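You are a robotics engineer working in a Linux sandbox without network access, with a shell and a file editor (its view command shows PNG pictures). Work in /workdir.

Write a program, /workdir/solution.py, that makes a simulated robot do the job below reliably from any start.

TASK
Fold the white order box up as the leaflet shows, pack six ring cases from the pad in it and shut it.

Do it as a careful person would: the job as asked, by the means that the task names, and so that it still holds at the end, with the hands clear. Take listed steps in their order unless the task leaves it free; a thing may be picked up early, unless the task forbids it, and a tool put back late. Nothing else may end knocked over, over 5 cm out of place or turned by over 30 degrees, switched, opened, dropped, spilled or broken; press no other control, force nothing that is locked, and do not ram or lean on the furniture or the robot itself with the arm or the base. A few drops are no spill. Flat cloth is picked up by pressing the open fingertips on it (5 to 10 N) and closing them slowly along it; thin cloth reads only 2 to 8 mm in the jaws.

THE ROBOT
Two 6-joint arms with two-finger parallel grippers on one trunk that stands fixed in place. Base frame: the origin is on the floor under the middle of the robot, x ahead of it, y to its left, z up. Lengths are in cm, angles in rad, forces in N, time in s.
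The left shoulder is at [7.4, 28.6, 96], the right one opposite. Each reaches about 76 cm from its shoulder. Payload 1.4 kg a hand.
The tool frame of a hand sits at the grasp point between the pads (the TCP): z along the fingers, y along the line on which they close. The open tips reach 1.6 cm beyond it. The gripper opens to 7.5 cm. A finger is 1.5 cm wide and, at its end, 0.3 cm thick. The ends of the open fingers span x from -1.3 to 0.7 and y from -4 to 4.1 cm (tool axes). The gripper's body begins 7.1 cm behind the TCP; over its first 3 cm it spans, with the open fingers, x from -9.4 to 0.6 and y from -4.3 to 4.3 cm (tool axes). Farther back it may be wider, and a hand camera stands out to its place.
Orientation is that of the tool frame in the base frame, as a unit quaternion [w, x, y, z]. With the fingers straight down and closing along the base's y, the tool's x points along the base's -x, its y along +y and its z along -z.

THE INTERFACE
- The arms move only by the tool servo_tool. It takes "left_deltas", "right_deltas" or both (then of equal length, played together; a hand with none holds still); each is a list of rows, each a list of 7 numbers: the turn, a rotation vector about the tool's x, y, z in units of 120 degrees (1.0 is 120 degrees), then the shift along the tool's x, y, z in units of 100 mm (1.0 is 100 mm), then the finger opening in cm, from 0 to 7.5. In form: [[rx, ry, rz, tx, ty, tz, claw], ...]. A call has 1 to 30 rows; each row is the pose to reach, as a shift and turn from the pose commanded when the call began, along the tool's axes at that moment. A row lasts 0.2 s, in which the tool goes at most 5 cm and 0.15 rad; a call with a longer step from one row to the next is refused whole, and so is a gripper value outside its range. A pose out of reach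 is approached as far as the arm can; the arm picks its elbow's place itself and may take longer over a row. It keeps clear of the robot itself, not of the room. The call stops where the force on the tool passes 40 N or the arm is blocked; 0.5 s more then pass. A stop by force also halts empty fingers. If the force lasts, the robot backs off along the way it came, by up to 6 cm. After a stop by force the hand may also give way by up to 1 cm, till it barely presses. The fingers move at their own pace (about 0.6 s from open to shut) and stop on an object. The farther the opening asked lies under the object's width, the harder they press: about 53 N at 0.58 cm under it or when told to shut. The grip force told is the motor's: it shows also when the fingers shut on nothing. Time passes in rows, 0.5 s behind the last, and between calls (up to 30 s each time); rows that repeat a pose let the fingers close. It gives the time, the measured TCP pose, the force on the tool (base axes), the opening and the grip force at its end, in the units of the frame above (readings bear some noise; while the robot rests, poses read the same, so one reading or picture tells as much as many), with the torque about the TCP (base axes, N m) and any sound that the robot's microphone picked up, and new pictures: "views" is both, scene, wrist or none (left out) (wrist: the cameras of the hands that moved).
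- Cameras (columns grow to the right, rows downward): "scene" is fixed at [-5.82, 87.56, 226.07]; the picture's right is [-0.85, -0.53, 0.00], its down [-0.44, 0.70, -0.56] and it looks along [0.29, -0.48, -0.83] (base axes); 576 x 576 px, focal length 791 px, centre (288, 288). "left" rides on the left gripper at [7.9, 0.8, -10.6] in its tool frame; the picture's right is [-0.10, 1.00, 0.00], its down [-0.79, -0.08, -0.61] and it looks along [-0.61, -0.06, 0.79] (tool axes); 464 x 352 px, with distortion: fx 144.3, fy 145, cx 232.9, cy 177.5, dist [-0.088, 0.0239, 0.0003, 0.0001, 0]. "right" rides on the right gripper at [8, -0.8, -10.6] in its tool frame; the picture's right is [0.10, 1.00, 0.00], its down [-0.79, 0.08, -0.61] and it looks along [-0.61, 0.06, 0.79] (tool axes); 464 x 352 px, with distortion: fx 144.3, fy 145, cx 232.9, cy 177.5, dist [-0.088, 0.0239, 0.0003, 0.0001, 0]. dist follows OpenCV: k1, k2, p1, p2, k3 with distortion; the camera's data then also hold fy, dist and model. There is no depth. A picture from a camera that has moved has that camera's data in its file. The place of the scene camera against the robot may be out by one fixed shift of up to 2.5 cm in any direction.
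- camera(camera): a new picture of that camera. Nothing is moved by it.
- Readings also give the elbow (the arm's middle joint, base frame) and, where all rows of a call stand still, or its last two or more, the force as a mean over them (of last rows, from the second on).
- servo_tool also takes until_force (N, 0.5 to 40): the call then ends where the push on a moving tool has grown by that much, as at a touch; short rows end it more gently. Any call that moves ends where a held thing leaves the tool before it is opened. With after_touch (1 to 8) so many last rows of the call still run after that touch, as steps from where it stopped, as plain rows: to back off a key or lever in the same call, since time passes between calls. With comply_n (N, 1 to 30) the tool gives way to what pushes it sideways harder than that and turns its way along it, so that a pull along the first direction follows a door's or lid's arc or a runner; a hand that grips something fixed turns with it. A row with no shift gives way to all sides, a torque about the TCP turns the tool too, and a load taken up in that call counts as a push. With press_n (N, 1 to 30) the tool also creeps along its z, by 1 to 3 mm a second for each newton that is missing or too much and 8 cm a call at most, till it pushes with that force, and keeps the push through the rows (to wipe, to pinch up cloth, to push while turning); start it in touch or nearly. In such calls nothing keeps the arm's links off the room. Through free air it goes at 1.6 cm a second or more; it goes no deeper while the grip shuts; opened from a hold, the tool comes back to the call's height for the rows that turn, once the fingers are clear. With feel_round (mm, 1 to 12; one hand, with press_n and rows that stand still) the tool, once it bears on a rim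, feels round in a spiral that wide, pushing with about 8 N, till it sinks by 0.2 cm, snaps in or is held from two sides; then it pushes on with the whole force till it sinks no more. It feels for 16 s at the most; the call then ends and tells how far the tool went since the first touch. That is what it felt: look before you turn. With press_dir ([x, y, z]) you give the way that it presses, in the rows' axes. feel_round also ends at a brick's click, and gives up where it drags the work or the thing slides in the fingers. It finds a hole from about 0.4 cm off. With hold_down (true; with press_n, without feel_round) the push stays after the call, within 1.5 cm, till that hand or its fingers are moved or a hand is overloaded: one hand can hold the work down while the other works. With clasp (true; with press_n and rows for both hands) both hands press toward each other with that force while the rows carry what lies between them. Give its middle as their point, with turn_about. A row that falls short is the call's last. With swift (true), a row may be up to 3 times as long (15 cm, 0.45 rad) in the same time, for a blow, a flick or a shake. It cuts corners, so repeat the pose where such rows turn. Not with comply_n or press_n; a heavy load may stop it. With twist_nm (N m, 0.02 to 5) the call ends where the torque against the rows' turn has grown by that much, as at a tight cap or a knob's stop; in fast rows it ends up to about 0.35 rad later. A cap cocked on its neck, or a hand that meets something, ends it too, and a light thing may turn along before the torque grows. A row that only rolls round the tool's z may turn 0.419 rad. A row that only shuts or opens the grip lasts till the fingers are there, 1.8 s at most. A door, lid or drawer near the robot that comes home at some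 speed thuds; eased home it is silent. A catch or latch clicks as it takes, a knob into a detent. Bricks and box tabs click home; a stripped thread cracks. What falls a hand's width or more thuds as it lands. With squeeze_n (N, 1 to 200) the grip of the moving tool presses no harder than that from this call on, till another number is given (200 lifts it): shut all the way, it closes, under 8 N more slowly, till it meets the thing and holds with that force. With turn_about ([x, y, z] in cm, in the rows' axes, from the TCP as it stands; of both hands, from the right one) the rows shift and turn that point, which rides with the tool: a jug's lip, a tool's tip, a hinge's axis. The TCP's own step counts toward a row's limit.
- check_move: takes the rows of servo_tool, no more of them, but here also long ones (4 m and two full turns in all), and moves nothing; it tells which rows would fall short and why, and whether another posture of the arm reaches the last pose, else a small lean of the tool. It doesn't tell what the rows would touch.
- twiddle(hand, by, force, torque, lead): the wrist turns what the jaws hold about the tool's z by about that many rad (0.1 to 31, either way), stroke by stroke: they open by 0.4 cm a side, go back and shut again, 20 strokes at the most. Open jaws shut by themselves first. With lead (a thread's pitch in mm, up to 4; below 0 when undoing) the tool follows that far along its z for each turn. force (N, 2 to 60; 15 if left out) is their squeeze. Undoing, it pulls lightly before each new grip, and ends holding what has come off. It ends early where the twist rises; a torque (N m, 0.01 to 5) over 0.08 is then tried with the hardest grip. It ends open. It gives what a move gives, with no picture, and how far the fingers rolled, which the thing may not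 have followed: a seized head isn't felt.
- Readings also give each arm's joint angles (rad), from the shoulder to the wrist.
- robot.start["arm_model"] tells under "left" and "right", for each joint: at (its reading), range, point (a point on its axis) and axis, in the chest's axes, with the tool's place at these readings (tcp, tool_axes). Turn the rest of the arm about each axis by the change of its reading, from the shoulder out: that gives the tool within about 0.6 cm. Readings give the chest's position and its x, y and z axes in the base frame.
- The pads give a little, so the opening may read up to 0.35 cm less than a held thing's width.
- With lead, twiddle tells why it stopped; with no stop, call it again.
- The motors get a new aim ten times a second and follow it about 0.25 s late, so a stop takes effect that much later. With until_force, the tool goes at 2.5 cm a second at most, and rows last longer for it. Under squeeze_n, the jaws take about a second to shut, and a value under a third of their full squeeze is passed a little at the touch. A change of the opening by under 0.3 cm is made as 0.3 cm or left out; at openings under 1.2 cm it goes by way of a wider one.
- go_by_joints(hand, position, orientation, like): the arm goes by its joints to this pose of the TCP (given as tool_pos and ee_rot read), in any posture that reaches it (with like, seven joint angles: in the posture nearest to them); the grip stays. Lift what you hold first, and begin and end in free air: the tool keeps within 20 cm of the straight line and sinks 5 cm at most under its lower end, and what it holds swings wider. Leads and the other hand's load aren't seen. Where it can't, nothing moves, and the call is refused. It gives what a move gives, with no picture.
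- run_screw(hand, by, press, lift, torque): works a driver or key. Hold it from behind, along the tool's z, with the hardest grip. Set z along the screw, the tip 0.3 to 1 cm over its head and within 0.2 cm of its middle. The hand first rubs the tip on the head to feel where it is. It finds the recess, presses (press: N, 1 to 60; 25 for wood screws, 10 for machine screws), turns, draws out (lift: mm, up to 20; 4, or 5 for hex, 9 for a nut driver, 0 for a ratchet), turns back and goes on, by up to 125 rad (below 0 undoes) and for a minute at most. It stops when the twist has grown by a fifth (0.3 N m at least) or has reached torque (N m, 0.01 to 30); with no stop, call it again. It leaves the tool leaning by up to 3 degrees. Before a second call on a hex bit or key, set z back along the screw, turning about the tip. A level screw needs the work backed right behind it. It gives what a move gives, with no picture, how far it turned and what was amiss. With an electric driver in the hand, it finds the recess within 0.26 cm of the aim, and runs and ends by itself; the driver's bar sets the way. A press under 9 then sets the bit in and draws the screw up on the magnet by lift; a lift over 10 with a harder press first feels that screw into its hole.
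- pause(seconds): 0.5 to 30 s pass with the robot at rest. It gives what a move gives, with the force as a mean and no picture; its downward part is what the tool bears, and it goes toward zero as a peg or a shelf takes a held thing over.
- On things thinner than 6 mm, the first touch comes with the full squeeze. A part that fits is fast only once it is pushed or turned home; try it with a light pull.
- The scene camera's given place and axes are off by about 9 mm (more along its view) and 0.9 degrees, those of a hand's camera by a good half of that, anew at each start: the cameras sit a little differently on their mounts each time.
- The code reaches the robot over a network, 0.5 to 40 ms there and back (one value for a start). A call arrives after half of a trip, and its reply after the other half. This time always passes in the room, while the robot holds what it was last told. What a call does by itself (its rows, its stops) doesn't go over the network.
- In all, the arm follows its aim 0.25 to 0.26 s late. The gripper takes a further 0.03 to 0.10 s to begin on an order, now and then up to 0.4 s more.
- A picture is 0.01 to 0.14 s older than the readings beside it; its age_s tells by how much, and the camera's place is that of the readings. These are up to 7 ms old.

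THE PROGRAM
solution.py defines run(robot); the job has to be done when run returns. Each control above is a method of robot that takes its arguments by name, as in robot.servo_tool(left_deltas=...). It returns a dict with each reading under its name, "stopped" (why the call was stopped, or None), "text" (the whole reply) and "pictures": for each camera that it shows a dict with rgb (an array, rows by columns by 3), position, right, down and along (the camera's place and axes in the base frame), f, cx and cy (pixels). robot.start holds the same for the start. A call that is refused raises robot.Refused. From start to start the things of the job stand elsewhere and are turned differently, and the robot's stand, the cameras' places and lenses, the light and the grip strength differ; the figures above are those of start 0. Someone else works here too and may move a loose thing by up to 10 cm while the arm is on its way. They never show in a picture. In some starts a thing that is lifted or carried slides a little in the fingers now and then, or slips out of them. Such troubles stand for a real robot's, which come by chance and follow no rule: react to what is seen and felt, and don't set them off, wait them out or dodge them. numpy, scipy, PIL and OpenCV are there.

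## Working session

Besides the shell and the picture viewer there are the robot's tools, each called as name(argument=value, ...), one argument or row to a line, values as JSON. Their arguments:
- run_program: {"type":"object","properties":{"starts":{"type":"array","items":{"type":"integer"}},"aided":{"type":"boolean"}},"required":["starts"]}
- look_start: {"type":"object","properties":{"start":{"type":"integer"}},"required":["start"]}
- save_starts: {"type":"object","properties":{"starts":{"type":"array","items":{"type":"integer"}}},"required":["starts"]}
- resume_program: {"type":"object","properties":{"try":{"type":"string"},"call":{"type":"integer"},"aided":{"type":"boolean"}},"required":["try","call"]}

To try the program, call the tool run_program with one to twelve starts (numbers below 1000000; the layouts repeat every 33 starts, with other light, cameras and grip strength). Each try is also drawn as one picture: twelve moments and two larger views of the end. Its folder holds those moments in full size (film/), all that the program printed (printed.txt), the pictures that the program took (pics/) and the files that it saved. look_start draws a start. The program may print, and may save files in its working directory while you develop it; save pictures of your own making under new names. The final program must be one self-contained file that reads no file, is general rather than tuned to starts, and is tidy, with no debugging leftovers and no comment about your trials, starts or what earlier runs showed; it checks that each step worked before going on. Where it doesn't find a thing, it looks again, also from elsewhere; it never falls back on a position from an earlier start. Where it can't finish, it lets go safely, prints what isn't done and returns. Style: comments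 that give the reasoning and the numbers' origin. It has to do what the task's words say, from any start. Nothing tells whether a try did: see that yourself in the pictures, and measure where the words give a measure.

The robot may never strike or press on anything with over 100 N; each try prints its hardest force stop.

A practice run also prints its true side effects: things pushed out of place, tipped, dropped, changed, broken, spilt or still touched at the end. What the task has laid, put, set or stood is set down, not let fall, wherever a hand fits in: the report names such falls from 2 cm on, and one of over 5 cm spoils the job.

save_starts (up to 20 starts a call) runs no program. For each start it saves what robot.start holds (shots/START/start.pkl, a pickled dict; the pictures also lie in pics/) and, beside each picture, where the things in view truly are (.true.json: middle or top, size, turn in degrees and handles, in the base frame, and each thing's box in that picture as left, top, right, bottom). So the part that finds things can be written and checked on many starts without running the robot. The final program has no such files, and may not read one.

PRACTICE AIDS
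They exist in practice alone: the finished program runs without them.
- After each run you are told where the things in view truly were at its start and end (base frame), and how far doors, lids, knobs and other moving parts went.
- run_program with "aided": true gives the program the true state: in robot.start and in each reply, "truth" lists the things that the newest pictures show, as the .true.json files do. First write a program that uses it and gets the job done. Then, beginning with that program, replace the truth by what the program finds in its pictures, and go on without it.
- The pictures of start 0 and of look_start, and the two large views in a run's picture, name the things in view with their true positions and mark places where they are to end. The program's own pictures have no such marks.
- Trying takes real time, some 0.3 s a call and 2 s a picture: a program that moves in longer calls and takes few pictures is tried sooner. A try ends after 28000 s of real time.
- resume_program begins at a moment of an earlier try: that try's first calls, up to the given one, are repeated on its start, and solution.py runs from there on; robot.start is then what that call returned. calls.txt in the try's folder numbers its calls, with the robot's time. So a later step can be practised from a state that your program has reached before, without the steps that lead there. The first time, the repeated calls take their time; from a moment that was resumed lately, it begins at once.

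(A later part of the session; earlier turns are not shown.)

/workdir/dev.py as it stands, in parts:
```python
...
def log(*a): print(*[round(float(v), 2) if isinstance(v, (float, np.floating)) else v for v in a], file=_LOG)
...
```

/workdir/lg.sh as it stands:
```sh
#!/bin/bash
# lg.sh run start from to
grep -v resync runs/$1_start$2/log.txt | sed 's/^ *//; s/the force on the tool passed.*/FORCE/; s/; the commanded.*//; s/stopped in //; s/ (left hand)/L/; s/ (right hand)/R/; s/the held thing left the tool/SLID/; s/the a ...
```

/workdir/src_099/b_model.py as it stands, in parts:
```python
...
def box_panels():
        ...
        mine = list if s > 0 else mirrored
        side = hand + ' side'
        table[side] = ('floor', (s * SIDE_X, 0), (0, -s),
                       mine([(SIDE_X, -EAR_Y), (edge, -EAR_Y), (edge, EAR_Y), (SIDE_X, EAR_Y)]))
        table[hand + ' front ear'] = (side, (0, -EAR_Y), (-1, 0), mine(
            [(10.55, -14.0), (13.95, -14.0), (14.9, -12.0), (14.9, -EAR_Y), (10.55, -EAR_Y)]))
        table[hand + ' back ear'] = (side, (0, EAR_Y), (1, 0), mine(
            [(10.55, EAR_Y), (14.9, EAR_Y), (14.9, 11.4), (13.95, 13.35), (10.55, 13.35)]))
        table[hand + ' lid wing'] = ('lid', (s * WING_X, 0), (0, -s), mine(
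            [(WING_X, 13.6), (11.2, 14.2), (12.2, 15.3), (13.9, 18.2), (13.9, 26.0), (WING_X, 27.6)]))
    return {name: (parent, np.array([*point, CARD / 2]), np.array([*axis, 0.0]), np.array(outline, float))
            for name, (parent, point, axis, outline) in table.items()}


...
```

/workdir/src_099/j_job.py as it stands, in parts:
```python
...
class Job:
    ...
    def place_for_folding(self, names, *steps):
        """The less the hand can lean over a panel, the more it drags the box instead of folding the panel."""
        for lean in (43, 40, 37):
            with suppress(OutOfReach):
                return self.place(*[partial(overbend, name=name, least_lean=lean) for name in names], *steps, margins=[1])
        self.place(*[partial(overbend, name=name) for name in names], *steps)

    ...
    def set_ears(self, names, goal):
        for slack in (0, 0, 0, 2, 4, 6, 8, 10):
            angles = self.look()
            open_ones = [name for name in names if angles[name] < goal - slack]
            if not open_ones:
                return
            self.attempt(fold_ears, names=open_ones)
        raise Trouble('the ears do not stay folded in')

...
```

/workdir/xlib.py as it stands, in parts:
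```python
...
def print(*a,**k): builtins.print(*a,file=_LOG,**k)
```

View /workdir/runs/098_start80/film.png

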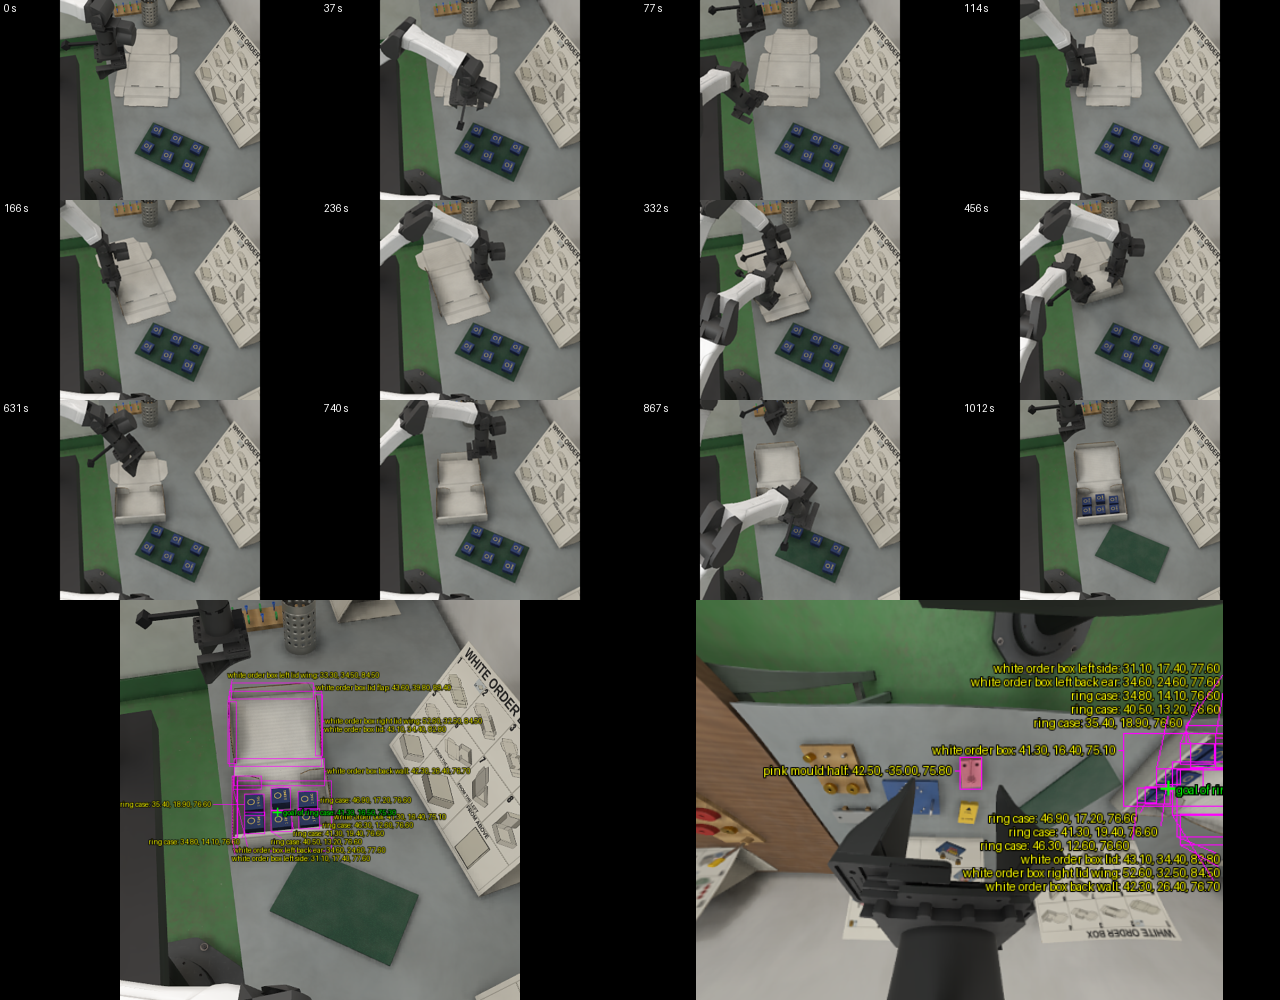

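```bash
cd /workdir && for s in 66 67 69 77 91 95 109 113 116; do echo "== $s"; ./lg.sh 098 $s 1 400 200 | grep -v " see \| BAD " | sed 's/^#[0-9]*\/[0-9]*s //' | grep -v "^case\|^pick_case\|^pad\|^survey\|^[lr] \[" | awk '/^pressed/{printf "(%s>%s) ", $2, $(NF-4)=="true"?$(NF-3):($(NF-3)=="true"?$(NF-2):$(NF-4)); next} /^place/{printf "P(%.0f,%.0f,%.0f>%.0f,%.0f,%.0f) ", $2,$3,$4,$6,$7,$8; next} /^DONE/{printf "[%s]\n", $NF; next} /^rolled/{next} {printf "%s; ", $0}' | sed 's/left /l/g; s/right /r/g; s/overbend/ob/g; s/fold_ear/fe/g; s/ ear//g; s/lid wing/w/g; s/set_case; /c/g' | cut -c1-420; done
```

```text
== 66
[#102/99s]
P(52,15,22>43,14,32) carry; lift rside; lift lside; P(53,15,22>43,14,32) carry; P(44,14,33>43,14,32) carry; ob lside; (54>141) ob lside; STOP row 19L: FORCE; (54>132) ob lside; STOP row 15L: FORCE; (54>138) lift rside; ob rside; (54>145) ob rside; (54>146) [#297/353s]
lift inner wall; cannot lift the inner wall is out of reach None; P(48,17,30>43,14,0) carry; lift inner wall; STOP row 12L: FORCE; lift inner wall; fe lback; fe rback; fe lfront; fe rfront; [#401/512s]
stand lside; stand rside; raise_front; lock_front; STOP row 18R: SLID; press_tabs; STOP row 9R: SLID; lock_front; STOP row 2R: SLID; press_tabs; SOUND #483/663s heard: click, click; [#497/679s]
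P(44,15,3>42,11,-16) carry; lift lid flap; stand lid flap; bend_flap; STOP row 16L: SLID; (40>129) roll_onto lw; roll_onto rw; P(43,11,-15>40,11,-16) carry; ob lw; (45>147) ob lw; (44>155) ob rw; STOP row 30L: BLOCKED; (54>138) [#690/961s]
P(43,11,-13>43,4,0) carry; start_lid; raise_back; [#758/1048s]
cccccccount [[6.5, 3.0], [0.6, 3.1], [6.2, -2.9], [0.6, -3.1], [-4.6, 2.9], [-5.4, -2.8]]; [#873/1196s]
shut_lid; [#909/1254s]
== 67
[#100/104s]
P(44,19,-11>41,23,0) carry; lift rside; lift lside; P(44,18,-10>41,23,0) carry; lift rside; lift lside; P(45,18,-10>41,23,0) carry; ob lside; (50>150) lift rside; ob rside; STOP row 8L: FORCE; (54>146) [#217/277s]
lift inner wall; STOP row 12L: FORCE; lift inner wall; fe lback; fe rback; fe lfront; fe rfront; STOP row 4R: FORCE; fe rfront; [#320/437s]
stand lside; stand rside; raise_front; lock_front; press_tabs; SOUND #365/532s heard: click, click; STOP row 9R: SLID; [#380/551s]
P(42,23,1>41,11,-8) carry; lift lid flap; stand lid flap; bend_flap; (40>128) roll_onto lw; roll_onto rw; stand lw; P(42,10,-11>41,11,0) carry; ob lw; STOP row 16L: SLID; (45>163) ob rw; (54>161) [#573/850s]
start_lid; raise_back; [#621/916s]
STOP rhand out of reach, approached as far as the arm can: row 1 (row 1: the arm would meet the robot's body; short by 1.6 cm and 0.0 rad); count []; cccccccount [[5.6, 2.3], [5.8, -2.7], [0.1, 2.6], [-5.4, 2.4], [0.1, -2.7], [-5.4, -2.1]]; [#759/1106s]
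shut_lid; [#797/1169s]
== 69
[#98/101s]
P(54,20,19>41,14,-8) carry; lift rside; lift lside; P(54,20,19>41,14,-8) carry; ob lside; (46>147) lift rside; ob rside; STOP row 30L: BLOCKED; (54>129) [#200/263s]
lift inner wall; STOP row 12L: FORCE; lift inner wall; fe lback; fe rback; fe lfront; cannot fes the lfront is out of reach #258/349srhand would fall short: row 4, 5 (row 4: the arm would meet the robot's body; short by 10.6 cm and 0.0 rad; another posture of the arm; P(41,15,-7>41,14,0) carry; fe lfront; fe rfront; [#315/434s]
stand lside; stand rside; raise_front; lock_front; STOP row 24R: SLID; STOP row 20R: SLID; press_tabs; SOUND #364/535s heard: click, click; [#377/550s]
P(41,14,-0>40,11,-8) carry; lift lid flap; stand lid flap; bend_flap; (40>128) roll_onto lw; roll_onto rw; ob lw; STOP row 10L: FORCE; (47>147) ob rw; (54>163) [#537/772s]
P(40,10,-9>41,4,0) carry; start_lid; raise_back; [#606/861s]
cccccccount [[-5.1, 3.3], [5.7, 3.3], [5.8, -2.9], [0.4, 3.1], [0.2, -2.8], [-5.4, -2.6]]; [#719/1004s]
shut_lid; shut_lid; [#793/1130s]
== 77
[#105/108s]
P(47,12,11>41,14,8) carry; lift rside; lift lside; P(47,12,12>41,14,8) carry; ob lside; STOP row 16L: SLID; (53>146) lift rside; ob rside; (54>146) [#205/253s]
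lift inner wall; fe lback; fe rback; fe lfront; fe rfront; [#269/363s]
stand lside; stand rside; raise_front; lock_front; STOP row 29R: SLID; press_tabs; STOP row 8R: SLID; SOUND #317/460s heard: click, click; [#332/479s]
P(41,14,10>40,11,-8) carry; lift lid flap; stand lid flap; bend_flap; STOP row 16L: SLID; (40>129) roll_onto lw; roll_onto rw; ob lw; (47>151) ob rw; STOP row 30L: BLOCKED; (54>137) [#487/703s]
P(39,10,-9>41,4,0) carry; start_lid; raise_back; [#557/803s]
ccccount [[-5.0, 3.1], [6.0, 3.1], [0.3, 3.0]]; ccccount [[-5.2, 3.2], [5.8, 3.2], [5.6, -2.9], [0.2, 3.0], [0.2, -2.8], [-5.7, -2.9]]; [#700/980s]
shut_lid; shut_lid; [#773/1105s]
== 91
[#110/109s]
P(41,8,13>41,14,0) carry; lift rside; P(42,8,13>41,14,0) carry; lift rside; P(41,8,12>41,14,0) carry; ob rside; STOP row 16L: SLID; STOP row 30L: BLOCKED; (54>127) STOP lhand out of reach, approached as far as the arm can: row 1 (row 1: the arm can't take that pose from this posture; short by 0.0 cm and 0.07 rad); ob rside; STOP row 30L: BLOCKED; (54>128) STOP lhand out of reach, approached as far as the arm can: row
lift inner wall; lift inner wall; fe lback; fe rback; fe lfront; fe rfront; [#417/604s]
stand lside; stand rside; raise_front; lock_front; STOP row 29R: SLID; STOP row 12R: SLID; press_tabs; SOUND #469/700s heard: click, click; STOP row 9R: SLID; [#484/718s]
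lift lid flap; STOP row 12L: FORCE; lift lid flap; stand lid flap; bend_flap; (40>129) roll_onto lw; roll_onto rw; ob lw; (43>160) ob rw; STOP row 30L: BLOCKED; (54>139) [#620/934s]
P(44,12,1>41,4,0) carry; start_lid; raise_back; [#690/1034s]
cccccccount [[5.5, 3.4], [0.1, 3.3], [5.7, -2.7], [0.1, -2.5], [-5.3, 3.3], [-5.8, -2.4]]; [#810/1177s]
shut_lid; shut_lid; [#883/1302s]
== 95
[#98/97s]
P(51,25,16>44,28,16) carry; lift rside; lift lside; P(51,25,16>44,28,16) carry; ob lside; STOP row 16L: SLID; (46>143) ob lside; (46>143) lift rside; lift rside; ob rside; STOP row 30L: BLOCKED; (54>130) ob rside; STOP row 30L: BLOCKED; (54>129) [#248/339s]
lift inner wall; fe lback; fe rback; fe lfront; fe rfront; cannot fes the rfront is out of reach None; P(45,28,17>43,27,0) carry; fe rfront; [#344/494s]
stand rside; raise_front; stand lside; lock_front; press_tabs; STOP row 6R: SLID; lock_front; STOP row 4R: SLID; STOP row 30R: SLID; press_tabs; lock_front; cannot lock_front the front wall is out of reach #451/676srhand would fall short: row 9, 10, 11, 12, 13 (row 9: the arm would meet the robot's body; short by 1.9 cm and 0.157 rad; another posture; P(43,27,-2>43,16,0) carry; lock_front; press_tabs; STOP row 7R: SL
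P(43,16,1>42,16,-16) carry; lift lid flap; lift lid flap; stand lid flap; bend_flap; (40>128) roll_onto lw; roll_onto rw; P(40,15,-17>40,16,-16) carry; ob lw; (44>140) ob lw; (44>mv) stand rw; ob rw; STOP row 30L: BLOCKED; (54>143) [#718/1079s]
P(43,17,-13>42,14,0) carry; start_lid; raise_back; [#803/1196s]
cccccccount [[6.1, 1.8], [6.0, -3.1], [0.3, 2.1], [0.2, -2.7], [-5.4, 2.5], [-5.3, -3.5]]; [#930/1411s]
shut_lid; [#967/1471s]
== 109
[#100/101s]
P(49,23,36>44,24,16) carry; lift rside; lift lside; P(50,23,36>44,24,16) carry; ob lside; (48>144) ob lside; (47>145) lift rside; ob rside; STOP row 30L: BLOCKED; (54>130) ob rside; STOP row 30L: BLOCKED; (54>130) [#243/322s]
lift inner wall; fe lback; fe rback; fe lfront; fe rfront; cannot fes the rfront is out of reach None; P(45,24,18>42,23,0) carry; fe rfront; [#342/479s]
stand rside; raise_front; lock_front; STOP row 24R: SLID; STOP row 7R: SLID; STOP row 12R: SLID; press_tabs; stand lside; lock_front; press_tabs; STOP row 9R: SLID; lock_front; STOP row 19R: SLID; STOP row 6R: SLID; press_tabs; lock_front; cannot lock_front the front wall is out of reach #472/703slhand would fall short: row 11, 12, 13, 14 (row 11: the arm would meet the other arm; short by 0.5 cm and 0.0 rad; no clea
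P(43,14,0>41,12,-16) carry; lift lid flap; stand lid flap; bend_flap; STOP row 16L: SLID; (40>128) roll_onto lw; roll_onto rw; ob lw; (43>137) P(41,11,-17>40,12,-16) carry; ob lw; (44>155) ob rw; STOP row 30L: BLOCKED; (54>138) [#773/1154s]
P(41,13,-16>42,10,0) carry; start_lid; raise_back; [#844/1244s]
cccccccount [[5.4, 1.9], [-0.4, 2.8], [5.3, -2.6], [-0.5, -2.9], [-6.0, 1.0]]; count [[5.6, 1.9], [-0.3, 2.6], [5.4, -2.8], [-0.3, -3.0], [-5.8, 0.8], [-5.7, -3.3]]; [#1006/1451s]
shut_lid; [#1044/1512s]
== 113
[#96/95s]
P(48,35,-14>41,29,8) carry; lift rside; lift lside; P(48,34,-13>41,29,8) carry; ob lside; (49>148) lift rside; ob rside; (54>147) [#196/246s]
lift inner wall; fe lback; fe rback; fe lfront; fe rfront; cannot fes the rfront is out of reach None; P(42,29,8>41,29,0) carry; fe rfront; [#291/401s]
stand rside; raise_front; lock_front; cannot lock_front the front wall is out of reach None; P(42,29,-0>41,19,0) carry; lock_front; press_tabs; STOP row 9R: SLID; lock_front; STOP row 30R: SLID; press_tabs; STOP row 8R: SLID; SOUND #402/580s heard: click, click; [#416/597s]
P(41,19,0>41,17,-8) carry; lift lid flap; stand lid flap; bend_flap; (40>129) roll_onto lw; roll_onto rw; ob lw; STOP row 13L: FORCE; (47>mv) ob rw; STOP row 30L: BLOCKED; (54>138) [#572/810s]
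P(41,16,-7>40,16,0) carry; start_lid; raise_back; [#655/919s]
cccccccount [[0.2, 2.5], [6.1, 1.4], [-5.3, 2.1], [5.9, -2.8], [0.2, -2.4], [-5.4, -2.7]]; [#791/1115s]
shut_lid; [#836/1197s]
== 116
[#97/98s]
P(51,14,188>41,14,-8) carry; lift lside; lift rside; P(52,13,187>41,14,-8) carry; P(45,15,127>41,14,-8) carry; P(44,15,66>41,14,-8) carry; lift lside; ob rside; (54>147) lift lside; ob lside; (48>149) [#243/322s]
lift inner wall; fe lback; fe rback; fe lback; fe lfront; fe rfront; [#323/465s]
stand lside; stand rside; raise_front; lock_front; STOP row 30R: SLID; STOP row 14R: SLID; press_tabs; STOP row 6R: SLID; SOUND #376/567s heard: click, click; [#389/583s]
P(45,15,4>41,11,-8) carry; lift lid flap; stand lid flap; bend_flap; (40>129) roll_onto lw; roll_onto rw; ob lw; (46>158) ob rw; STOP row 30L: BLOCKED; (54>133) [#536/839s]
P(41,11,-11>41,4,0) carry; start_lid; raise_back; [#611/950s]
cccccccount [[5.8, 3.7], [5.7, -2.4], [0.0, 3.6], [-5.5, 3.7], [0.0, -2.3], [-5.3, -2.2]]; [#737/1126s]
shut_lid; [#773/1186s]
```

```bash
cd /workdir && for s in 69 77; do echo "== $s"; ./lg.sh 098 $s 1 500 120 | sed -n '/DONE packing/,$p' | cut -c1-110; done
```

```text
== 69
DONE packing #719/1004s
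#721/1008s shut_lid
r [-0.2 -9.2 -0.3] w 0.0 g 44 f 11 l=4 lf=71 mv [-0.1  0. ] 0
l [-0.  20.  13.4] w 0.0 g 44 f 2 l=4 lf=71 mv [-0.1  0. ] 0
l [ 0.  15.1 16.4] w 0.0 g 44 f 1 l=7 lf=71 mv [-0.1  0. ] 0
l [-0.   6.9 13. ] w 0.0 g 43 f 1 l=10 lf=71 mv [-0.2 -0.8] 1
l [-0.   1.9  9.8] w 0.0 g 44 f 4 bw=91 l=54 mv [ 0.1 -0.8] -1
l [-0.1  1.1  8.7] w 0.0 g 44 f 3 bw=91 l=64 lf=71 mv [ 0.1 -0.8] -1
r [ -0.  -11.8   4.6] w 0.0 g 43 f 1 bw=91 l=64 lf=71 mv [-0.  -0.8] -1
r [-1.7 -8.2  8.6] w 0.0 g 44 f 2 bw=91 l=64 lf=86 mv [-0.  -0.9] -1
r [-2.  -6.3  8.1] w 0.0 g 44 f 4 bw=91 l=64 lf=120 mv [-0.  -0.9] -1
l [-0.2  0.8  8.5] w 0.0 g 43 f 7 bw=91 l=65 lf=121 mv [ 0.1 -0.9] -1
r [-1.9 -6.2  7.4] w 0.0 g 43 f 2 bw=88 l=70 lf=121 mv [ 0.1 -0.9] -1
l [-0.3  0.5  7.9] w 0.0 g 44 f 8 bw=91 l=70 lf=126 mv [ 0.1 -0.9] -1
r [-1.8 -6.7  6.6] w 0.0 g 44 f 3 bw=90 l=73 lf=121 mv [ 0.1 -0.9] -1
l [-0.3  0.3  7.3] w 0.0 g 44 f 8 bw=91 l=76 lf=124 mv [ 0.1 -0.9] -1
r [ -0.2 -12.9   9.6] w 0.0 g 43 f 1 bw=91 l=81 lf=96 mv [ 0.1 -0.9] -1
l [-0.3  0.   5.7] w 0.0 g 44 f 4 bw=91 l=90 lf=91 mv [ 0.1 -0.9] -1
l [-0.4  0.1  5.1] w 0.0 g 44 f 12 bw=91 l=92 lf=88 mv [ 0.1 -0.9] -1
#757/1065s see 0.52/437 at 40.0 5.4 -1 err 0.4 1.5 0.1 bw=99(88) l=79(93) lf=59(86)
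#759/1076s shut_lid
r [-0.  -9.3 -0.3] w 0.0 g 43 f 13 l=93 lf=86 mv [-0.4 -0.6] 0
l [0.1 6.1 5.6] w 0.0 g 43 f 1 bw=88 l=93 lf=86 mv [-0.4 -0.6] 0
l [-0.1  6.5  5.5] w 0.0 g 42 f 2 bw=88 l=93 lf=86 mv [-0.4 -0.6] 0
l [-0.8  1.8  6. ] w 0.0 g 42 f 1 bw=87 l=90 lf=89 mv [-0.4 -0.8] 0
l [-0.7  0.4  8.6] w 0.0 g 43 f 1 bw=87 l=90 lf=89 mv [-0.4 -0.8] 0
r [ -0.  -11.9   4.6] w 0.0 g 44 f 2 bw=87 l=90 lf=89 mv [-0.4 -0.8] 0
r [-2.  -8.4  8.9] w 0.0 g 44 f 0 bw=87 l=90 lf=89 mv [-0.4 -0.8] 0
r [-2.  -5.1  8.8] w 0.0 g 44 f 1 bw=87 l=90 lf=89 mv [-0.4 -0.8] 0
l [-0.9  0.3  7.7] w 0.0 g 43 f 1 bw=87 l=90 lf=89 mv [-0.4 -0.8] 0
r [-1.8 -5.2  8.1] w 0.0 g 43 f 1 bw=87 l=90 lf=89 mv [-0.4 -0.8] 0
l [-1.   0.1  6.8] w 0.0 g 43 f 1 bw=87 l=90 lf=89 mv [-0.4 -0.8] 0
r [-1.8 -5.4  7.5] w 0.0 g 44 f 1 bw=87 l=90 lf=89 mv [-0.4 -0.8] 0
l [-1.2  0.1  5.8] w 0.0 g 42 f 2 bw=87 l=92 lf=88 mv [-0.4 -0.8] 0
r [ -0.1 -12.9   9.5] w 0.0 g 44 f 1 bw=87 l=92 lf=88 mv [-0.4 -0.8] 0
l [-1.1  0.   5.4] w 0.0 g 42 f 4 bw=88 l=95 lf=85 mv [-0.4 -0.8] 0
l [-1.2  0.   5.1] w 0.0 g 42 f 14 bw=89 l=94 lf=86 mv [-0.4 -0.8] 0
#793/1130s see 0.48/476 at 39.2 6.1 -1 err 0.3 0.9 -0.2 bw=90(88) l=90(95) lf=57(85)
DONE shutting the lid #793/1130s
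== 77
DONE packing #700/980s
#702/984s shut_lid
r [-0.2 -9.1 -0.3] w 0.0 g 37 f 12 l=4 lf=72 mv [-0.3  0.3] 0
l [ 0.1 20.1 13.4] w 0.0 g 41 f 1 l=4 lf=72 mv [-0.3  0.3] 0
l [ 0.  15.2 16.4] w 0.0 g 40 f 1 l=7 lf=72 mv [-0.3  0.3] 0
l [ 0.   6.9 12.9] w 0.0 g 40 f 1 bw=89 l=10 lf=72 mv [-0.3 -0.6] 1
l [-0.1  1.8  9.7] w 0.0 g 41 f 3 bw=91 l=54 lf=72 mv [-0.2 -0.6] 0
l [-0.1  1.1  8.7] w 0.0 g 40 f 3 bw=91 l=64 lf=72 mv [-0.2 -0.6] 0
r [ -0.  -11.9   4.6] w 0.0 g 38 f 1 bw=91 l=64 lf=72 mv [-0.2 -0.6] 0
r [-1.9 -8.3  8.7] w 0.0 g 37 f 1 bw=91 l=64 lf=83 mv [-0.2 -0.7] 0
r [-2.  -6.2  8.1] w 0.0 g 37 f 4 bw=89 l=66 lf=118 mv [-0.2 -0.6] 0
l [-0.3  0.6  8.5] w 0.0 g 41 f 6 bw=91 l=66 lf=121 mv [-0.2 -0.6] 0
r [-2.  -6.3  7.5] w 0.0 g 37 f 3 bw=88 l=71 lf=119 mv [-0.2 -0.6] 0
l [-0.3  0.2  7.9] w 0.0 g 41 f 6 bw=91 l=72 lf=122 mv [-0.2 -0.6] 0
r [-2.  -6.6  6.5] w 0.0 g 38 f 2 bw=90 l=73 lf=120 mv [-0.2 -0.6] 0
l [-0.3  0.1  7.2] w 0.0 g 41 f 9 bw=91 l=77 lf=122 mv [-0.2 -0.6] 0
r [ -0.1 -12.9   9.5] w 0.0 g 37 f 1 bw=90 l=83 lf=95 mv [-0.2 -0.6] 0
l [-0.2 -0.1  5.6] w 0.0 g 41 f 3 bw=91 l=90 lf=90 mv [-0.2 -0.6] 0
l [-0.4  0.   5.2] w 0.0 g 40 f 12 bw=91 l=92 lf=88 mv [-0.2 -0.6] 0
#737/1040s see 0.53/395 at 40.0 5.4 -1 err 0.5 1.2 -0.5 bw=98(88) l=79(94) lf=60(86)
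#739/1051s shut_lid
r [-0.1 -9.2 -0.2] w 0.0 g 37 f 13 l=94 lf=86 mv [-0.5 -0.6] 1
l [0.  6.1 5.5] w 0.0 g 43 f 1 bw=88 l=94 lf=86 mv [-0.5 -0.6] 1
l [-0.1  6.5  5.5] w 0.0 g 42 f 2 bw=88 l=94 lf=86 mv [-0.5 -0.6] 1
l [-0.5  2.1  6. ] w 0.0 g 42 f 2 bw=88 l=88 lf=91 mv [-0.5 -0.8] 1
l [-0.7  0.4  8.4] w 0.0 g 42 f 2 bw=87 l=88 lf=90 mv [-0.5 -0.7] 1
r [  0.1 -11.9   4.7] w 0.0 g 37 f 1 bw=87 l=88 lf=90 mv [-0.5 -0.7] 1
r [-1.9 -8.4  8.7] w 0.0 g 37 f 1 bw=87 l=88 lf=90 mv [-0.5 -0.7] 1
r [-2.  -5.2  8.7] w 0.0 g 38 f 1 bw=87 l=88 lf=90 mv [-0.5 -0.7] 1
l [-0.7  0.1  7.7] w 0.0 g 42 f 1 bw=87 l=88 lf=90 mv [-0.5 -0.7] 1
r [-1.7 -5.2  8. ] w 0.0 g 37 f 1 bw=87 l=88 lf=90 mv [-0.5 -0.7] 1
l [-1.   0.1  6.7] w 0.0 g 42 f 2 bw=87 l=88 lf=90 mv [-0.5 -0.7] 1
r [-1.8 -5.4  7.4] w 0.0 g 37 f 1 bw=87 l=88 lf=90 mv [-0.5 -0.7] 1
l [-1.1  0.1  5.9] w 0.0 g 43 f 3 bw=87 l=91 lf=88 mv [-0.5 -0.7] 1
r [ -0.1 -13.    9.6] w 0.0 g 37 f 1 bw=87 l=91 lf=88 mv [-0.5 -0.7] 1
l [-1.1 -0.   5.4] w 0.0 g 42 f 6 bw=88 l=95 lf=85 mv [-0.5 -0.7] 1
l [-1.1  0.1  5.1] w 0.0 g 42 f 12 bw=88 l=94 lf=85 mv [-0.5 -0.7] 1
#773/1105s see 0.46/465 at 39.2 6.1 -0 err 0.5 0.8 -0.4 bw=93(88) l=86(95) lf=58(85)
DONE shutting the lid #773/1105s
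```

```bash
cd /workdir && for s in 95 109 113; do echo "== $s"; ./lg.sh 098 $s 1 500 150 | sed -n '/DONE turning/,/DONE locking/p' | grep -v STOP | sed 's/err [^ ]* [^ ]* [^ ]*//; s/lfe=.*rbe=[^ ]*//'; done
```

```text
== 95
DONE turning the ears in #344/494s
#344/494s stand right side
#357/516s see 0.70/611 at 43.6 26.9 1  ls=84 rs=86?  fw=2 wt=-1? iw=15?
#357/516s raise_front
#375/546s see 0.66/617 at 43.7 26.8 1  ls=84 rs=85  fw=47 wt=3 iw=16
#375/546s stand left side
#386/564s see 0.66/610 at 44.1 26.9 1  ls=85 rs=86?  fw=47 wt=0 iw=18
#386/564s lock_front
rolled -7 40 [-1.3  2.6 -1.8] w 1.2 ls=88 rs=86 fw=90 wt=51 iw=123 mv [-0.6  0.1] left [-1.1  5.   9.9]
#395/592s press_tabs
rolled -7 40 [-1.2  2.5 -1.6] w 1.1 ls=88 rs=88 fw=90 wt=62 iw=115 mv [-0.6  0.1] left [ 3.1 -6.9  5.1]
#416/617s see 0.70/533 at 43.7 27.2 0  ls=85 rs=88?  fw=52 wt=28(32) iw=78(74)
#416/617s lock_front
rolled -7 40 [-1.1  2.  -1.4] w 0.8 ls=88 rs=87 fw=90 wt=58 iw=121 mv [-0.5 -0.1] left [-1.2  5.1 10. ]
#429/648s press_tabs
rolled -7 40 [-1.   2.  -1.7] w 0.8 ls=88 rs=88 fw=90 wt=59 iw=121 mv [-0.5 -0.1] left [ 5.2 -7.4  5.1]
#447/670s see 0.69/537 at 42.9 27.4 -2  ls=85 rs=88?  fw=52 wt=29(32) iw=76(74)
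#447/670s lock_front
cannot lock_front the front wall is out of reach #451/676sright hand would fall short: row 9, 10, 11, 12, 13 (row 9: the arm would meet the robot's bo
place 42.91 27.37 -1.56 -> 43.0 16.47 0
#466/687s see 0.70/545 at 42.9 27.3 -2  ls=85 rs=87?  fw=53 wt=28(32) iw=77(74)
#466/687s carry
#479/710s see 0.64/498 at 43.4 16.6 1  ls=85 rs=87  fw=51 wt=28(32) iw=80(74)
#484/714s lock_front
rolled -7 20 [-1.2  0.8 -0.6] w 1.0 ls=88 rs=87 fw=90 wt=57 iw=120 mv [-0.3  0. ] left [-1.2  5.2 10.1]
#493/738s press_tabs
SOUND #498/745s heard: click, click
rolled -7 20 [-0.9  0.7 -0.2] w 1.0 ls=89 rs=89 fw=90 wt=81 iw=99 mv [-0.4 -0.2] left [ 2.9 -7.2  4.9]
#512/761s see 0.62/450 at 43.2 16.4 1  ls=90 rs=90  fw=90 wt=80 iw=99
DONE locking the front wall #512/761s
== 109
DONE turning the ears in #342/479s
#342/479s stand right side
#353/497s see 0.70/529 at 42.9 23.1 -1  ls=85 rs=87?  fw=2 wt=-3 iw=18
#353/497s raise_front
#373/527s see 0.66/618 at 42.9 23.0 -1  ls=85 rs=88?  fw=47 wt=2 iw=19
#373/527s lock_front
rolled -7 30 [-0.6  2.   0.3] w 0.9 ls=69 rs=87 fw=85 wt=-0 iw=14 mv [0.2 0.6] left [-1.1  5.  10.1]
#388/562s press_tabs
rolled -7 30 [-0.5  1.9  0.3] w 1.0 ls=69 rs=87 fw=87 wt=-2 iw=8 mv [ 1.1 -0.3] left [ 5.5 -6.7  2.7]
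#405/583s see 0.66/540 at 44.4 24.4 -5  ls=70 rs=86?  fw=49 wt=2 iw=14(17)
#414/591s see 0.66/627 at 44.5 24.6 -5  ls=70 rs=87  fw=48 wt=4(1) iw=13(17)
#414/591s see 0.66/1167 at 44.4 24.5 -5  ls=70 rs=87  fw=48 wt=3(1) iw=14(17)
#414/591s stand left side
#427/614s see 0.65/633 at 44.9 24.5 -5  ls=86 rs=88  fw=47 wt=2 iw=17
#427/614s lock_front
rolled -7 40 [-1.   2.2 -1.4] w 1.1 ls=88 rs=87 fw=90 wt=52 iw=123 mv [-0.2  0.2] left [-1.1  4.9 10.1]
#436/643s press_tabs
rolled -7 40 [-0.8  2.2 -1. ] w 0.8 ls=88 rs=89 fw=90 wt=62 iw=118 mv [-0.3  0.2] left [ 3.3 -7.3  4.9]
#458/671s see 0.69/467 at 44.6 25.0 -5  ls=87 rs=89?  fw=52 wt=35 iw=73
#458/671s lock_front
rolled -7 40 [-0.4  1.3 -0.1] w 0.9 ls=88 rs=88 fw=90 wt=58 iw=120 mv [-0.6 -0.5] left [-1.   5.  10.2]
#470/701s press_tabs
rolled -7 40 [-0.3  1.3 -0.1] w 0.9 ls=88 rs=88 fw=90 wt=67 iw=113 mv [-0.6 -0.5] left [ 3.2 -8.   4.9]
#488/725s see 0.70/483 at 43.8 25.0 -7  ls=86 rs=89?  fw=52 wt=37 iw=73
#488/725s lock_front
cannot lock_front the front wall is out of reach #472/703sleft hand would fall short: row 11, 12, 13, 14 (row 11: the arm would meet the other arm; sh
place 43.81 25.0 -6.94 -> 42.5 14 0
#506/743s see 0.69/479 at 43.8 25.0 -7  ls=86 rs=89?  fw=53 wt=36 iw=74
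#506/743s carry
#519/765s see 0.63/560 at 43.0 14.2 1  ls=87 rs=88?  fw=53 wt=26(35) iw=83(75)
#524/769s lock_front
rolled -7 20 [-0.8  0.4  0.1] w 0.9 ls=88 rs=87 fw=90 wt=60 iw=119 mv [-0.1  0.1] left [-1.2  5.1  9.9]
#535/796s press_tabs
rolled -7 20 [-0.7  0.4  0.4] w 0.9 ls=88 rs=88 fw=90 wt=71 iw=109 mv [-0.1  0.1] left [ 3.  -7.5  4.8]
#553/818s see 0.64/474 at 43.3 14.5 0  ls=87 rs=88  fw=52 wt=34(38) iw=79(75)
#553/818s lock_front
rolled -7 20 [-1.1  1.  -0.7] w 1.0 ls=88 rs=88 fw=90 wt=58 iw=119 mv [-0.1  0.3] left [-1.1  5.  10. ]
#562/844s press_tabs
SOUND #567/850s heard: click, click
rolled -7 20 [-0.7  1.   0.2] w 1.0 ls=89 rs=89 fw=90 wt=81 iw=98 mv [-0.2  0. ] left [ 5.  -7.   4.5]
#580/866s see 0.62/444 at 43.0 14.2 0  ls=90 rs=90  fw=90 wt=80 iw=99
DONE locking the front wall #580/866s
== 113
DONE turning the ears in #291/401s
#291/401s stand right side
#303/423s see 0.70/608 at 41.7 29.1 -0  ls=85 rs=86  fw=2 wt=4? iw=11?
#303/423s raise_front
#321/452s see 0.66/628 at 41.7 29.0 -0  ls=85 rs=87  fw=45 wt=5(1) iw=19
#321/452s lock_front
cannot lock_front the front wall is out of reach None
place 41.68 29.01 -0.2 -> 41.0 18.79 0
#339/468s see 0.65/629 at 41.7 29.0 -0  ls=84 rs=87  fw=45 wt=2 iw=23
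#339/468s carry
#353/492s see 0.67/569 at 41.7 19.0 0  ls=86 rs=85?  fw=46 wt=3 iw=16(21)
#358/496s lock_front
rolled -7 20 [-0.8  0.8 -0.3] w 1.1 ls=90 rs=86 fw=90 wt=54 iw=122 mv [-0.4 -0.2] left [-1.1  5.  10. ]
#367/522s press_tabs
rolled -7 20 [-0.7  0.8 -0.2] w 0.8 ls=90 rs=90 fw=90 wt=62 iw=117 mv [-0.4 -0.3] left [ 5.1 -7.6  4.9]
#386/545s see 0.65/483 at 41.6 19.1 -0  ls=86 rs=87?  fw=51 wt=35 iw=78
#386/545s lock_front
rolled -7 20 [-1.   0.8 -0.5] w 1.0 ls=89 rs=86 fw=90 wt=58 iw=120 mv [-0.4  0. ] left [-1.2  5.1 10. ]
#397/574s press_tabs
SOUND #402/580s heard: click, click
rolled -7 20 [-0.8  0.8 -0. ] w 1.0 ls=89 rs=89 fw=90 wt=81 iw=99 mv [-0.5 -0.2] left [ 5.3 -7.4  4.9]
#416/597s see 0.59/459 at 41.2 18.8 0  ls=90 rs=90?  fw=90 wt=80 iw=99
DONE locking the front wall #416/597s
```

```bash
cd /workdir && cat > t87.py <<'EOF'
import glob,re,sys
for f in sorted(glob.glob('runs/09[0-9]_start*/log.txt')+glob.glob('runs/1*_start*/log.txt')):
    L=[l.strip() for l in open(f) if 'resync' not in l]
    for i,l in enumerate(L):
        if l.endswith('press_tabs'):
            before=[x for x in L[max(0,i-3):i] if x.startswith('rolled')]
            after=[]; click=False
            for x in L[i+1:i+6]:
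                if 'click' in x: click=True
                if x.startswith('rolled'): after=[x]; break
            if before and after:
                b=before[0]; a=after[0]
                g=lambda s,k: re.search(k+r'=(-?\d+)',s)[1]
                mv=[float(v) for v in re.search(r'mv \[(.*?)\]',a)[1].split()]
                left=[float(v) for v in re.search(r'left \[(.*?)\]',a)[1].split()]
                now=[float(v) for v in re.search(r'\[(.*?)\]',b)[1].split()]
                print(f[5:16].replace('_start',':').ljust(8), 'OK ' if click else 'no ', b.split()[1:3], 'u %.1f z %.1f'%tuple(now[:2]), 'w', re.search(r' w (\S+)',b)[1], 'wt',g(b,'wt'),'>',g(a,'wt'),'iw',g(b,'iw'),'>',g(a,'iw'),'sides',g(b,'ls'),g(b,'rs'),'X %.1f Y %.1f Yt %.1f z %.1f'%(left[0],left[1],left[1]-mv[1],left[2]))
EOF
python3 t87.py | sort -k2,2 | sed "s/[][',]//g"
```

```text
092:41   OK  -7 20 u -0.8 z 0.7 w 1.0 wt 58 > 81 iw 120 > 99 sides 88 86 X 3.1 Y -7.5 Yt -7.3 z 4.5
094:41   OK  -7 20 u -0.8 z 1.0 w 1.0 wt 58 > 80 iw 120 > 100 sides 88 85 X 3.0 Y -7.5 Yt -7.2 z 4.4
096:66   OK  -7 20 u -1.2 z 0.8 w 1.0 wt 57 > 81 iw 121 > 99 sides 88 87 X 4.6 Y -6.8 Yt -6.7 z 4.5
096:67   OK  -7 20 u -0.8 z 1.0 w 1.1 wt 56 > 81 iw 121 > 99 sides 88 86 X 3.3 Y -7.4 Yt -7.0 z 4.6
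096:69   OK  -7 20 u -0.6 z 1.0 w 1.0 wt 58 > 82 iw 120 > 99 sides 88 86 X 5.0 Y -7.7 Yt -7.3 z 4.6
096:72   OK  -3 30 u -0.8 z 0.9 w 1.1 wt 58 > 83 iw 120 > 97 sides 88 86 X 4.8 Y -7.2 Yt -7.3 z 5.1
096:74   OK  -7 20 u -0.8 z 0.8 w 1.0 wt 57 > 80 iw 121 > 100 sides 88 86 X 4.9 Y -7.2 Yt -7.1 z 4.3
096:76   OK  -7 20 u -0.8 z 0.6 w 1.0 wt 57 > 81 iw 121 > 99 sides 89 88 X 3.1 Y -7.5 Yt -7.3 z 4.8
096:80   OK  -7 20 u -1.1 z 0.8 w 1.1 wt 55 > 81 iw 122 > 99 sides 90 86 X 5.2 Y -7.1 Yt -6.8 z 4.7
096:83   OK  -7 20 u -1.0 z 1.2 w 1.1 wt 58 > 82 iw 120 > 98 sides 88 81 X 5.0 Y -7.1 Yt -6.9 z 4.5
096:87   OK  -7 20 u -0.9 z 0.9 w 1.1 wt 56 > 82 iw 121 > 98 sides 88 86 X 3.0 Y -7.4 Yt -7.2 z 4.8
096:91   OK  -7 20 u -0.9 z 1.1 w 1.0 wt 58 > 80 iw 120 > 100 sides 88 86 X 5.2 Y -7.4 Yt -7.2 z 4.7
096:95   OK  -7 40 u -0.7 z 1.7 w 0.9 wt 60 > 80 iw 120 > 99 sides 88 87 X 3.2 Y -7.5 Yt -7.1 z 4.9
098:10   OK  -7 20 u -1.1 z 1.0 w 1.0 wt 58 > 81 iw 119 > 98 sides 88 88 X 5.0 Y -7.0 Yt -7.0 z 4.5
098:11   OK  -7 20 u -0.8 z 1.3 w 1.0 wt 57 > 81 iw 121 > 99 sides 88 86 X 4.9 Y -7.2 Yt -7.0 z 4.4
098:11   OK  -7 20 u -1.0 z 0.8 w 1.0 wt 58 > 81 iw 120 > 99 sides 89 86 X 5.3 Y -7.4 Yt -7.2 z 4.9
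098:66   OK  -7 20 u -0.9 z 0.9 w 1.0 wt 59 > 81 iw 120 > 100 sides 89 87 X 3.1 Y -7.7 Yt -7.6 z 4.8
098:67   OK  -7 20 u -0.8 z 0.9 w 1.1 wt 56 > 82 iw 121 > 98 sides 88 86 X 5.3 Y -7.4 Yt -7.0 z 4.5
098:69   OK  -7 20 u -0.3 z 1.0 w 0.9 wt 55 > 81 iw 123 > 98 sides 88 86 X 4.9 Y -7.9 Yt -7.1 z 4.7
098:77   OK  -7 20 u -1.1 z 1.0 w 1.0 wt 57 > 81 iw 121 > 100 sides 88 86 X 4.9 Y -7.0 Yt -6.8 z 4.6
098:80   OK  -5 35 u -0.9 z 1.2 w 1.0 wt 58 > 83 iw 120 > 98 sides 88 85 X 5.2 Y -7.4 Yt -7.4 z 4.8
098:91   OK  -7 20 u -0.8 z 1.0 w 1.1 wt 57 > 83 iw 120 > 96 sides 88 87 X 3.2 Y -7.3 Yt -7.1 z 4.8
098:95   OK  -7 20 u -1.2 z 0.8 w 1.0 wt 57 > 81 iw 120 > 99 sides 88 87 X 2.9 Y -7.2 Yt -7.0 z 4.9
098:98   OK  -7 20 u -1.2 z 0.9 w 1.0 wt 57 > 80 iw 120 > 100 sides 88 86 X 4.9 Y -7.0 Yt -7.2 z 4.5
096:66   no  -7 20 u -1.8 z 4.8 w 1.3 wt 13 > 14 iw 128 > 131 sides 86 86 X 2.9 Y -6.7 Yt -7.1 z 5.1
096:72   no  -7 30 u -0.9 z 1.5 w 1.1 wt 56 > 69 iw 121 > 110 sides 88 86 X 5.0 Y -7.4 Yt -7.5 z 5.1
096:76   no  -7 30 u -0.3 z 1.9 w 1.0 wt -0 > -3 iw 14 > 7 sides 71 87 X 5.4 Y -7.0 Yt -6.8 z 2.7
096:76   no  -7 40 u -0.4 z 1.4 w 0.9 wt -0 > -1 iw 14 > 14 sides 68 87 X 2.5 Y -6.3 Yt -5.7 z 3.1
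096:95   no  -5 35 u -1.1 z 1.2 w 1.1 wt 56 > 68 iw 121 > 112 sides 89 86 X 5.2 Y -7.2 Yt -7.2 z 5.0
096:95   no  -7 40 u -1.2 z 2.0 w 1.0 wt 58 > 72 iw 120 > 108 sides 88 87 X 3.0 Y -7.4 Yt -7.4 z 5.0
098:10   no  -7 20 u -0.8 z 0.4 w 0.9 wt 60 > 71 iw 119 > 109 sides 88 87 X 3.0 Y -7.5 Yt -7.6 z 4.8
098:10   no  -7 30 u -0.6 z 2.0 w 0.9 wt -0 > -2 iw 14 > 8 sides 69 87 X 5.5 Y -6.7 Yt -6.4 z 2.7
098:10   no  -7 40 u -0.4 z 1.3 w 0.9 wt 58 > 67 iw 120 > 113 sides 88 88 X 3.2 Y -8.0 Yt -7.5 z 4.9
098:10   no  -7 40 u -1.0 z 2.2 w 1.1 wt 52 > 62 iw 123 > 118 sides 88 87 X 3.3 Y -7.3 Yt -7.5 z 4.9
098:11   no  -7 20 u -0.8 z 0.8 w 1.1 wt 54 > 62 iw 122 > 117 sides 90 86 X 5.1 Y -7.6 Yt -7.3 z 4.9
098:66   no  -7 20 u -1.3 z 0.9 w 1.1 wt 55 > 68 iw 122 > 112 sides 89 87 X 3.1 Y -7.3 Yt -7.2 z 4.8
098:80   no  -7 30 u -1.1 z 1.6 w 1.1 wt 55 > 66 iw 122 > 113 sides 88 84 X 5.2 Y -7.2 Yt -7.2 z 5.0
098:95   no  -7 40 u -1.1 z 2.0 w 0.8 wt 58 > 59 iw 121 > 121 sides 88 87 X 5.2 Y -7.4 Yt -7.3 z 5.1
098:95   no  -7 40 u -1.3 z 2.6 w 1.2 wt 51 > 62 iw 123 > 115 sides 88 86 X 3.1 Y -6.9 Yt -7.0 z 5.1
098:98   no  -7 20 u -1.0 z 0.9 w 1.1 wt 56 > 58 iw 121 > 121 sides 88 85 X 5.0 Y -7.3 Yt -7.2 z 4.8
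```

```bash
cd /workdir && cat t74.py | head -40; python3 - <<'EOF'
import pickle
f=open('runs/098_start69/kept.pkl','rb'); i=0
while True:
    try: it=pickle.load(f)
    except EOFError: break
    i+=1; last=(i-1,it[0],it[-1])
    if int(it[-1][1:].split('/')[0])>700: print(last)
EOF
```

```text
# show kept looks as the run saw them: t74.py RUN idx... ; draws the fit from the stored prior
exec(open('/workdir/data.py').read())
def short(n): return ''.join(w[0] for w in n.split())
run=sys.argv[1]; K,rig=load_kept(run); ims=[]
LOOSE={'t':SIDES+FRONT_EARS+BACK_EARS+STRIP,'s':SIDES+FRONT_EARS+BACK_EARS+STRIP[1:],'w':BACK_EARS+WINGS+['lid flap'],'c':BACK_EARS+COVER,'n':[]}
for a in sys.argv[2:]:
    i,kind=int(a[:-1]),a[-1]; tag,views,prior,T,seen,_=K[i]; loose=LOOSE[kind]
    clues=[Clues(v) for v in views]; box=follow(prior,clues,loose,4,12)
    f=lambda b:' '.join('%s=%.0f'%(short(n),b.angles[n]) for n in loose)
    sc=lambda b:sum(c.score(b,PANELS) for c in clues)
    print(a,'est',f(box),'|true',f(T),np.round([box.x-T.x,box.y-T.y,box.yaw-T.yaw],1),'score %.0f true %.0f'%(sc(box),sc(box.folded(T.angles))),np.round(agreement(box,clues),2))
    for c in clues: ims+=[draw_fit(c,box,2,(0,0,464,270))]
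sheet([cv2.resize(im,None,fx=.75,fy=.75,interpolation=cv2.INTER_AREA) for im in ims],2)
(34, 'look', '#711/995s')
(35, 'count', '#719/1004s')
(36, 'tuck', '#743/1047s')
(37, 'look', '#757/1065s')
(38, 'tuck', '#780/1114s')
(39, 'look', '#793/1130s')
```

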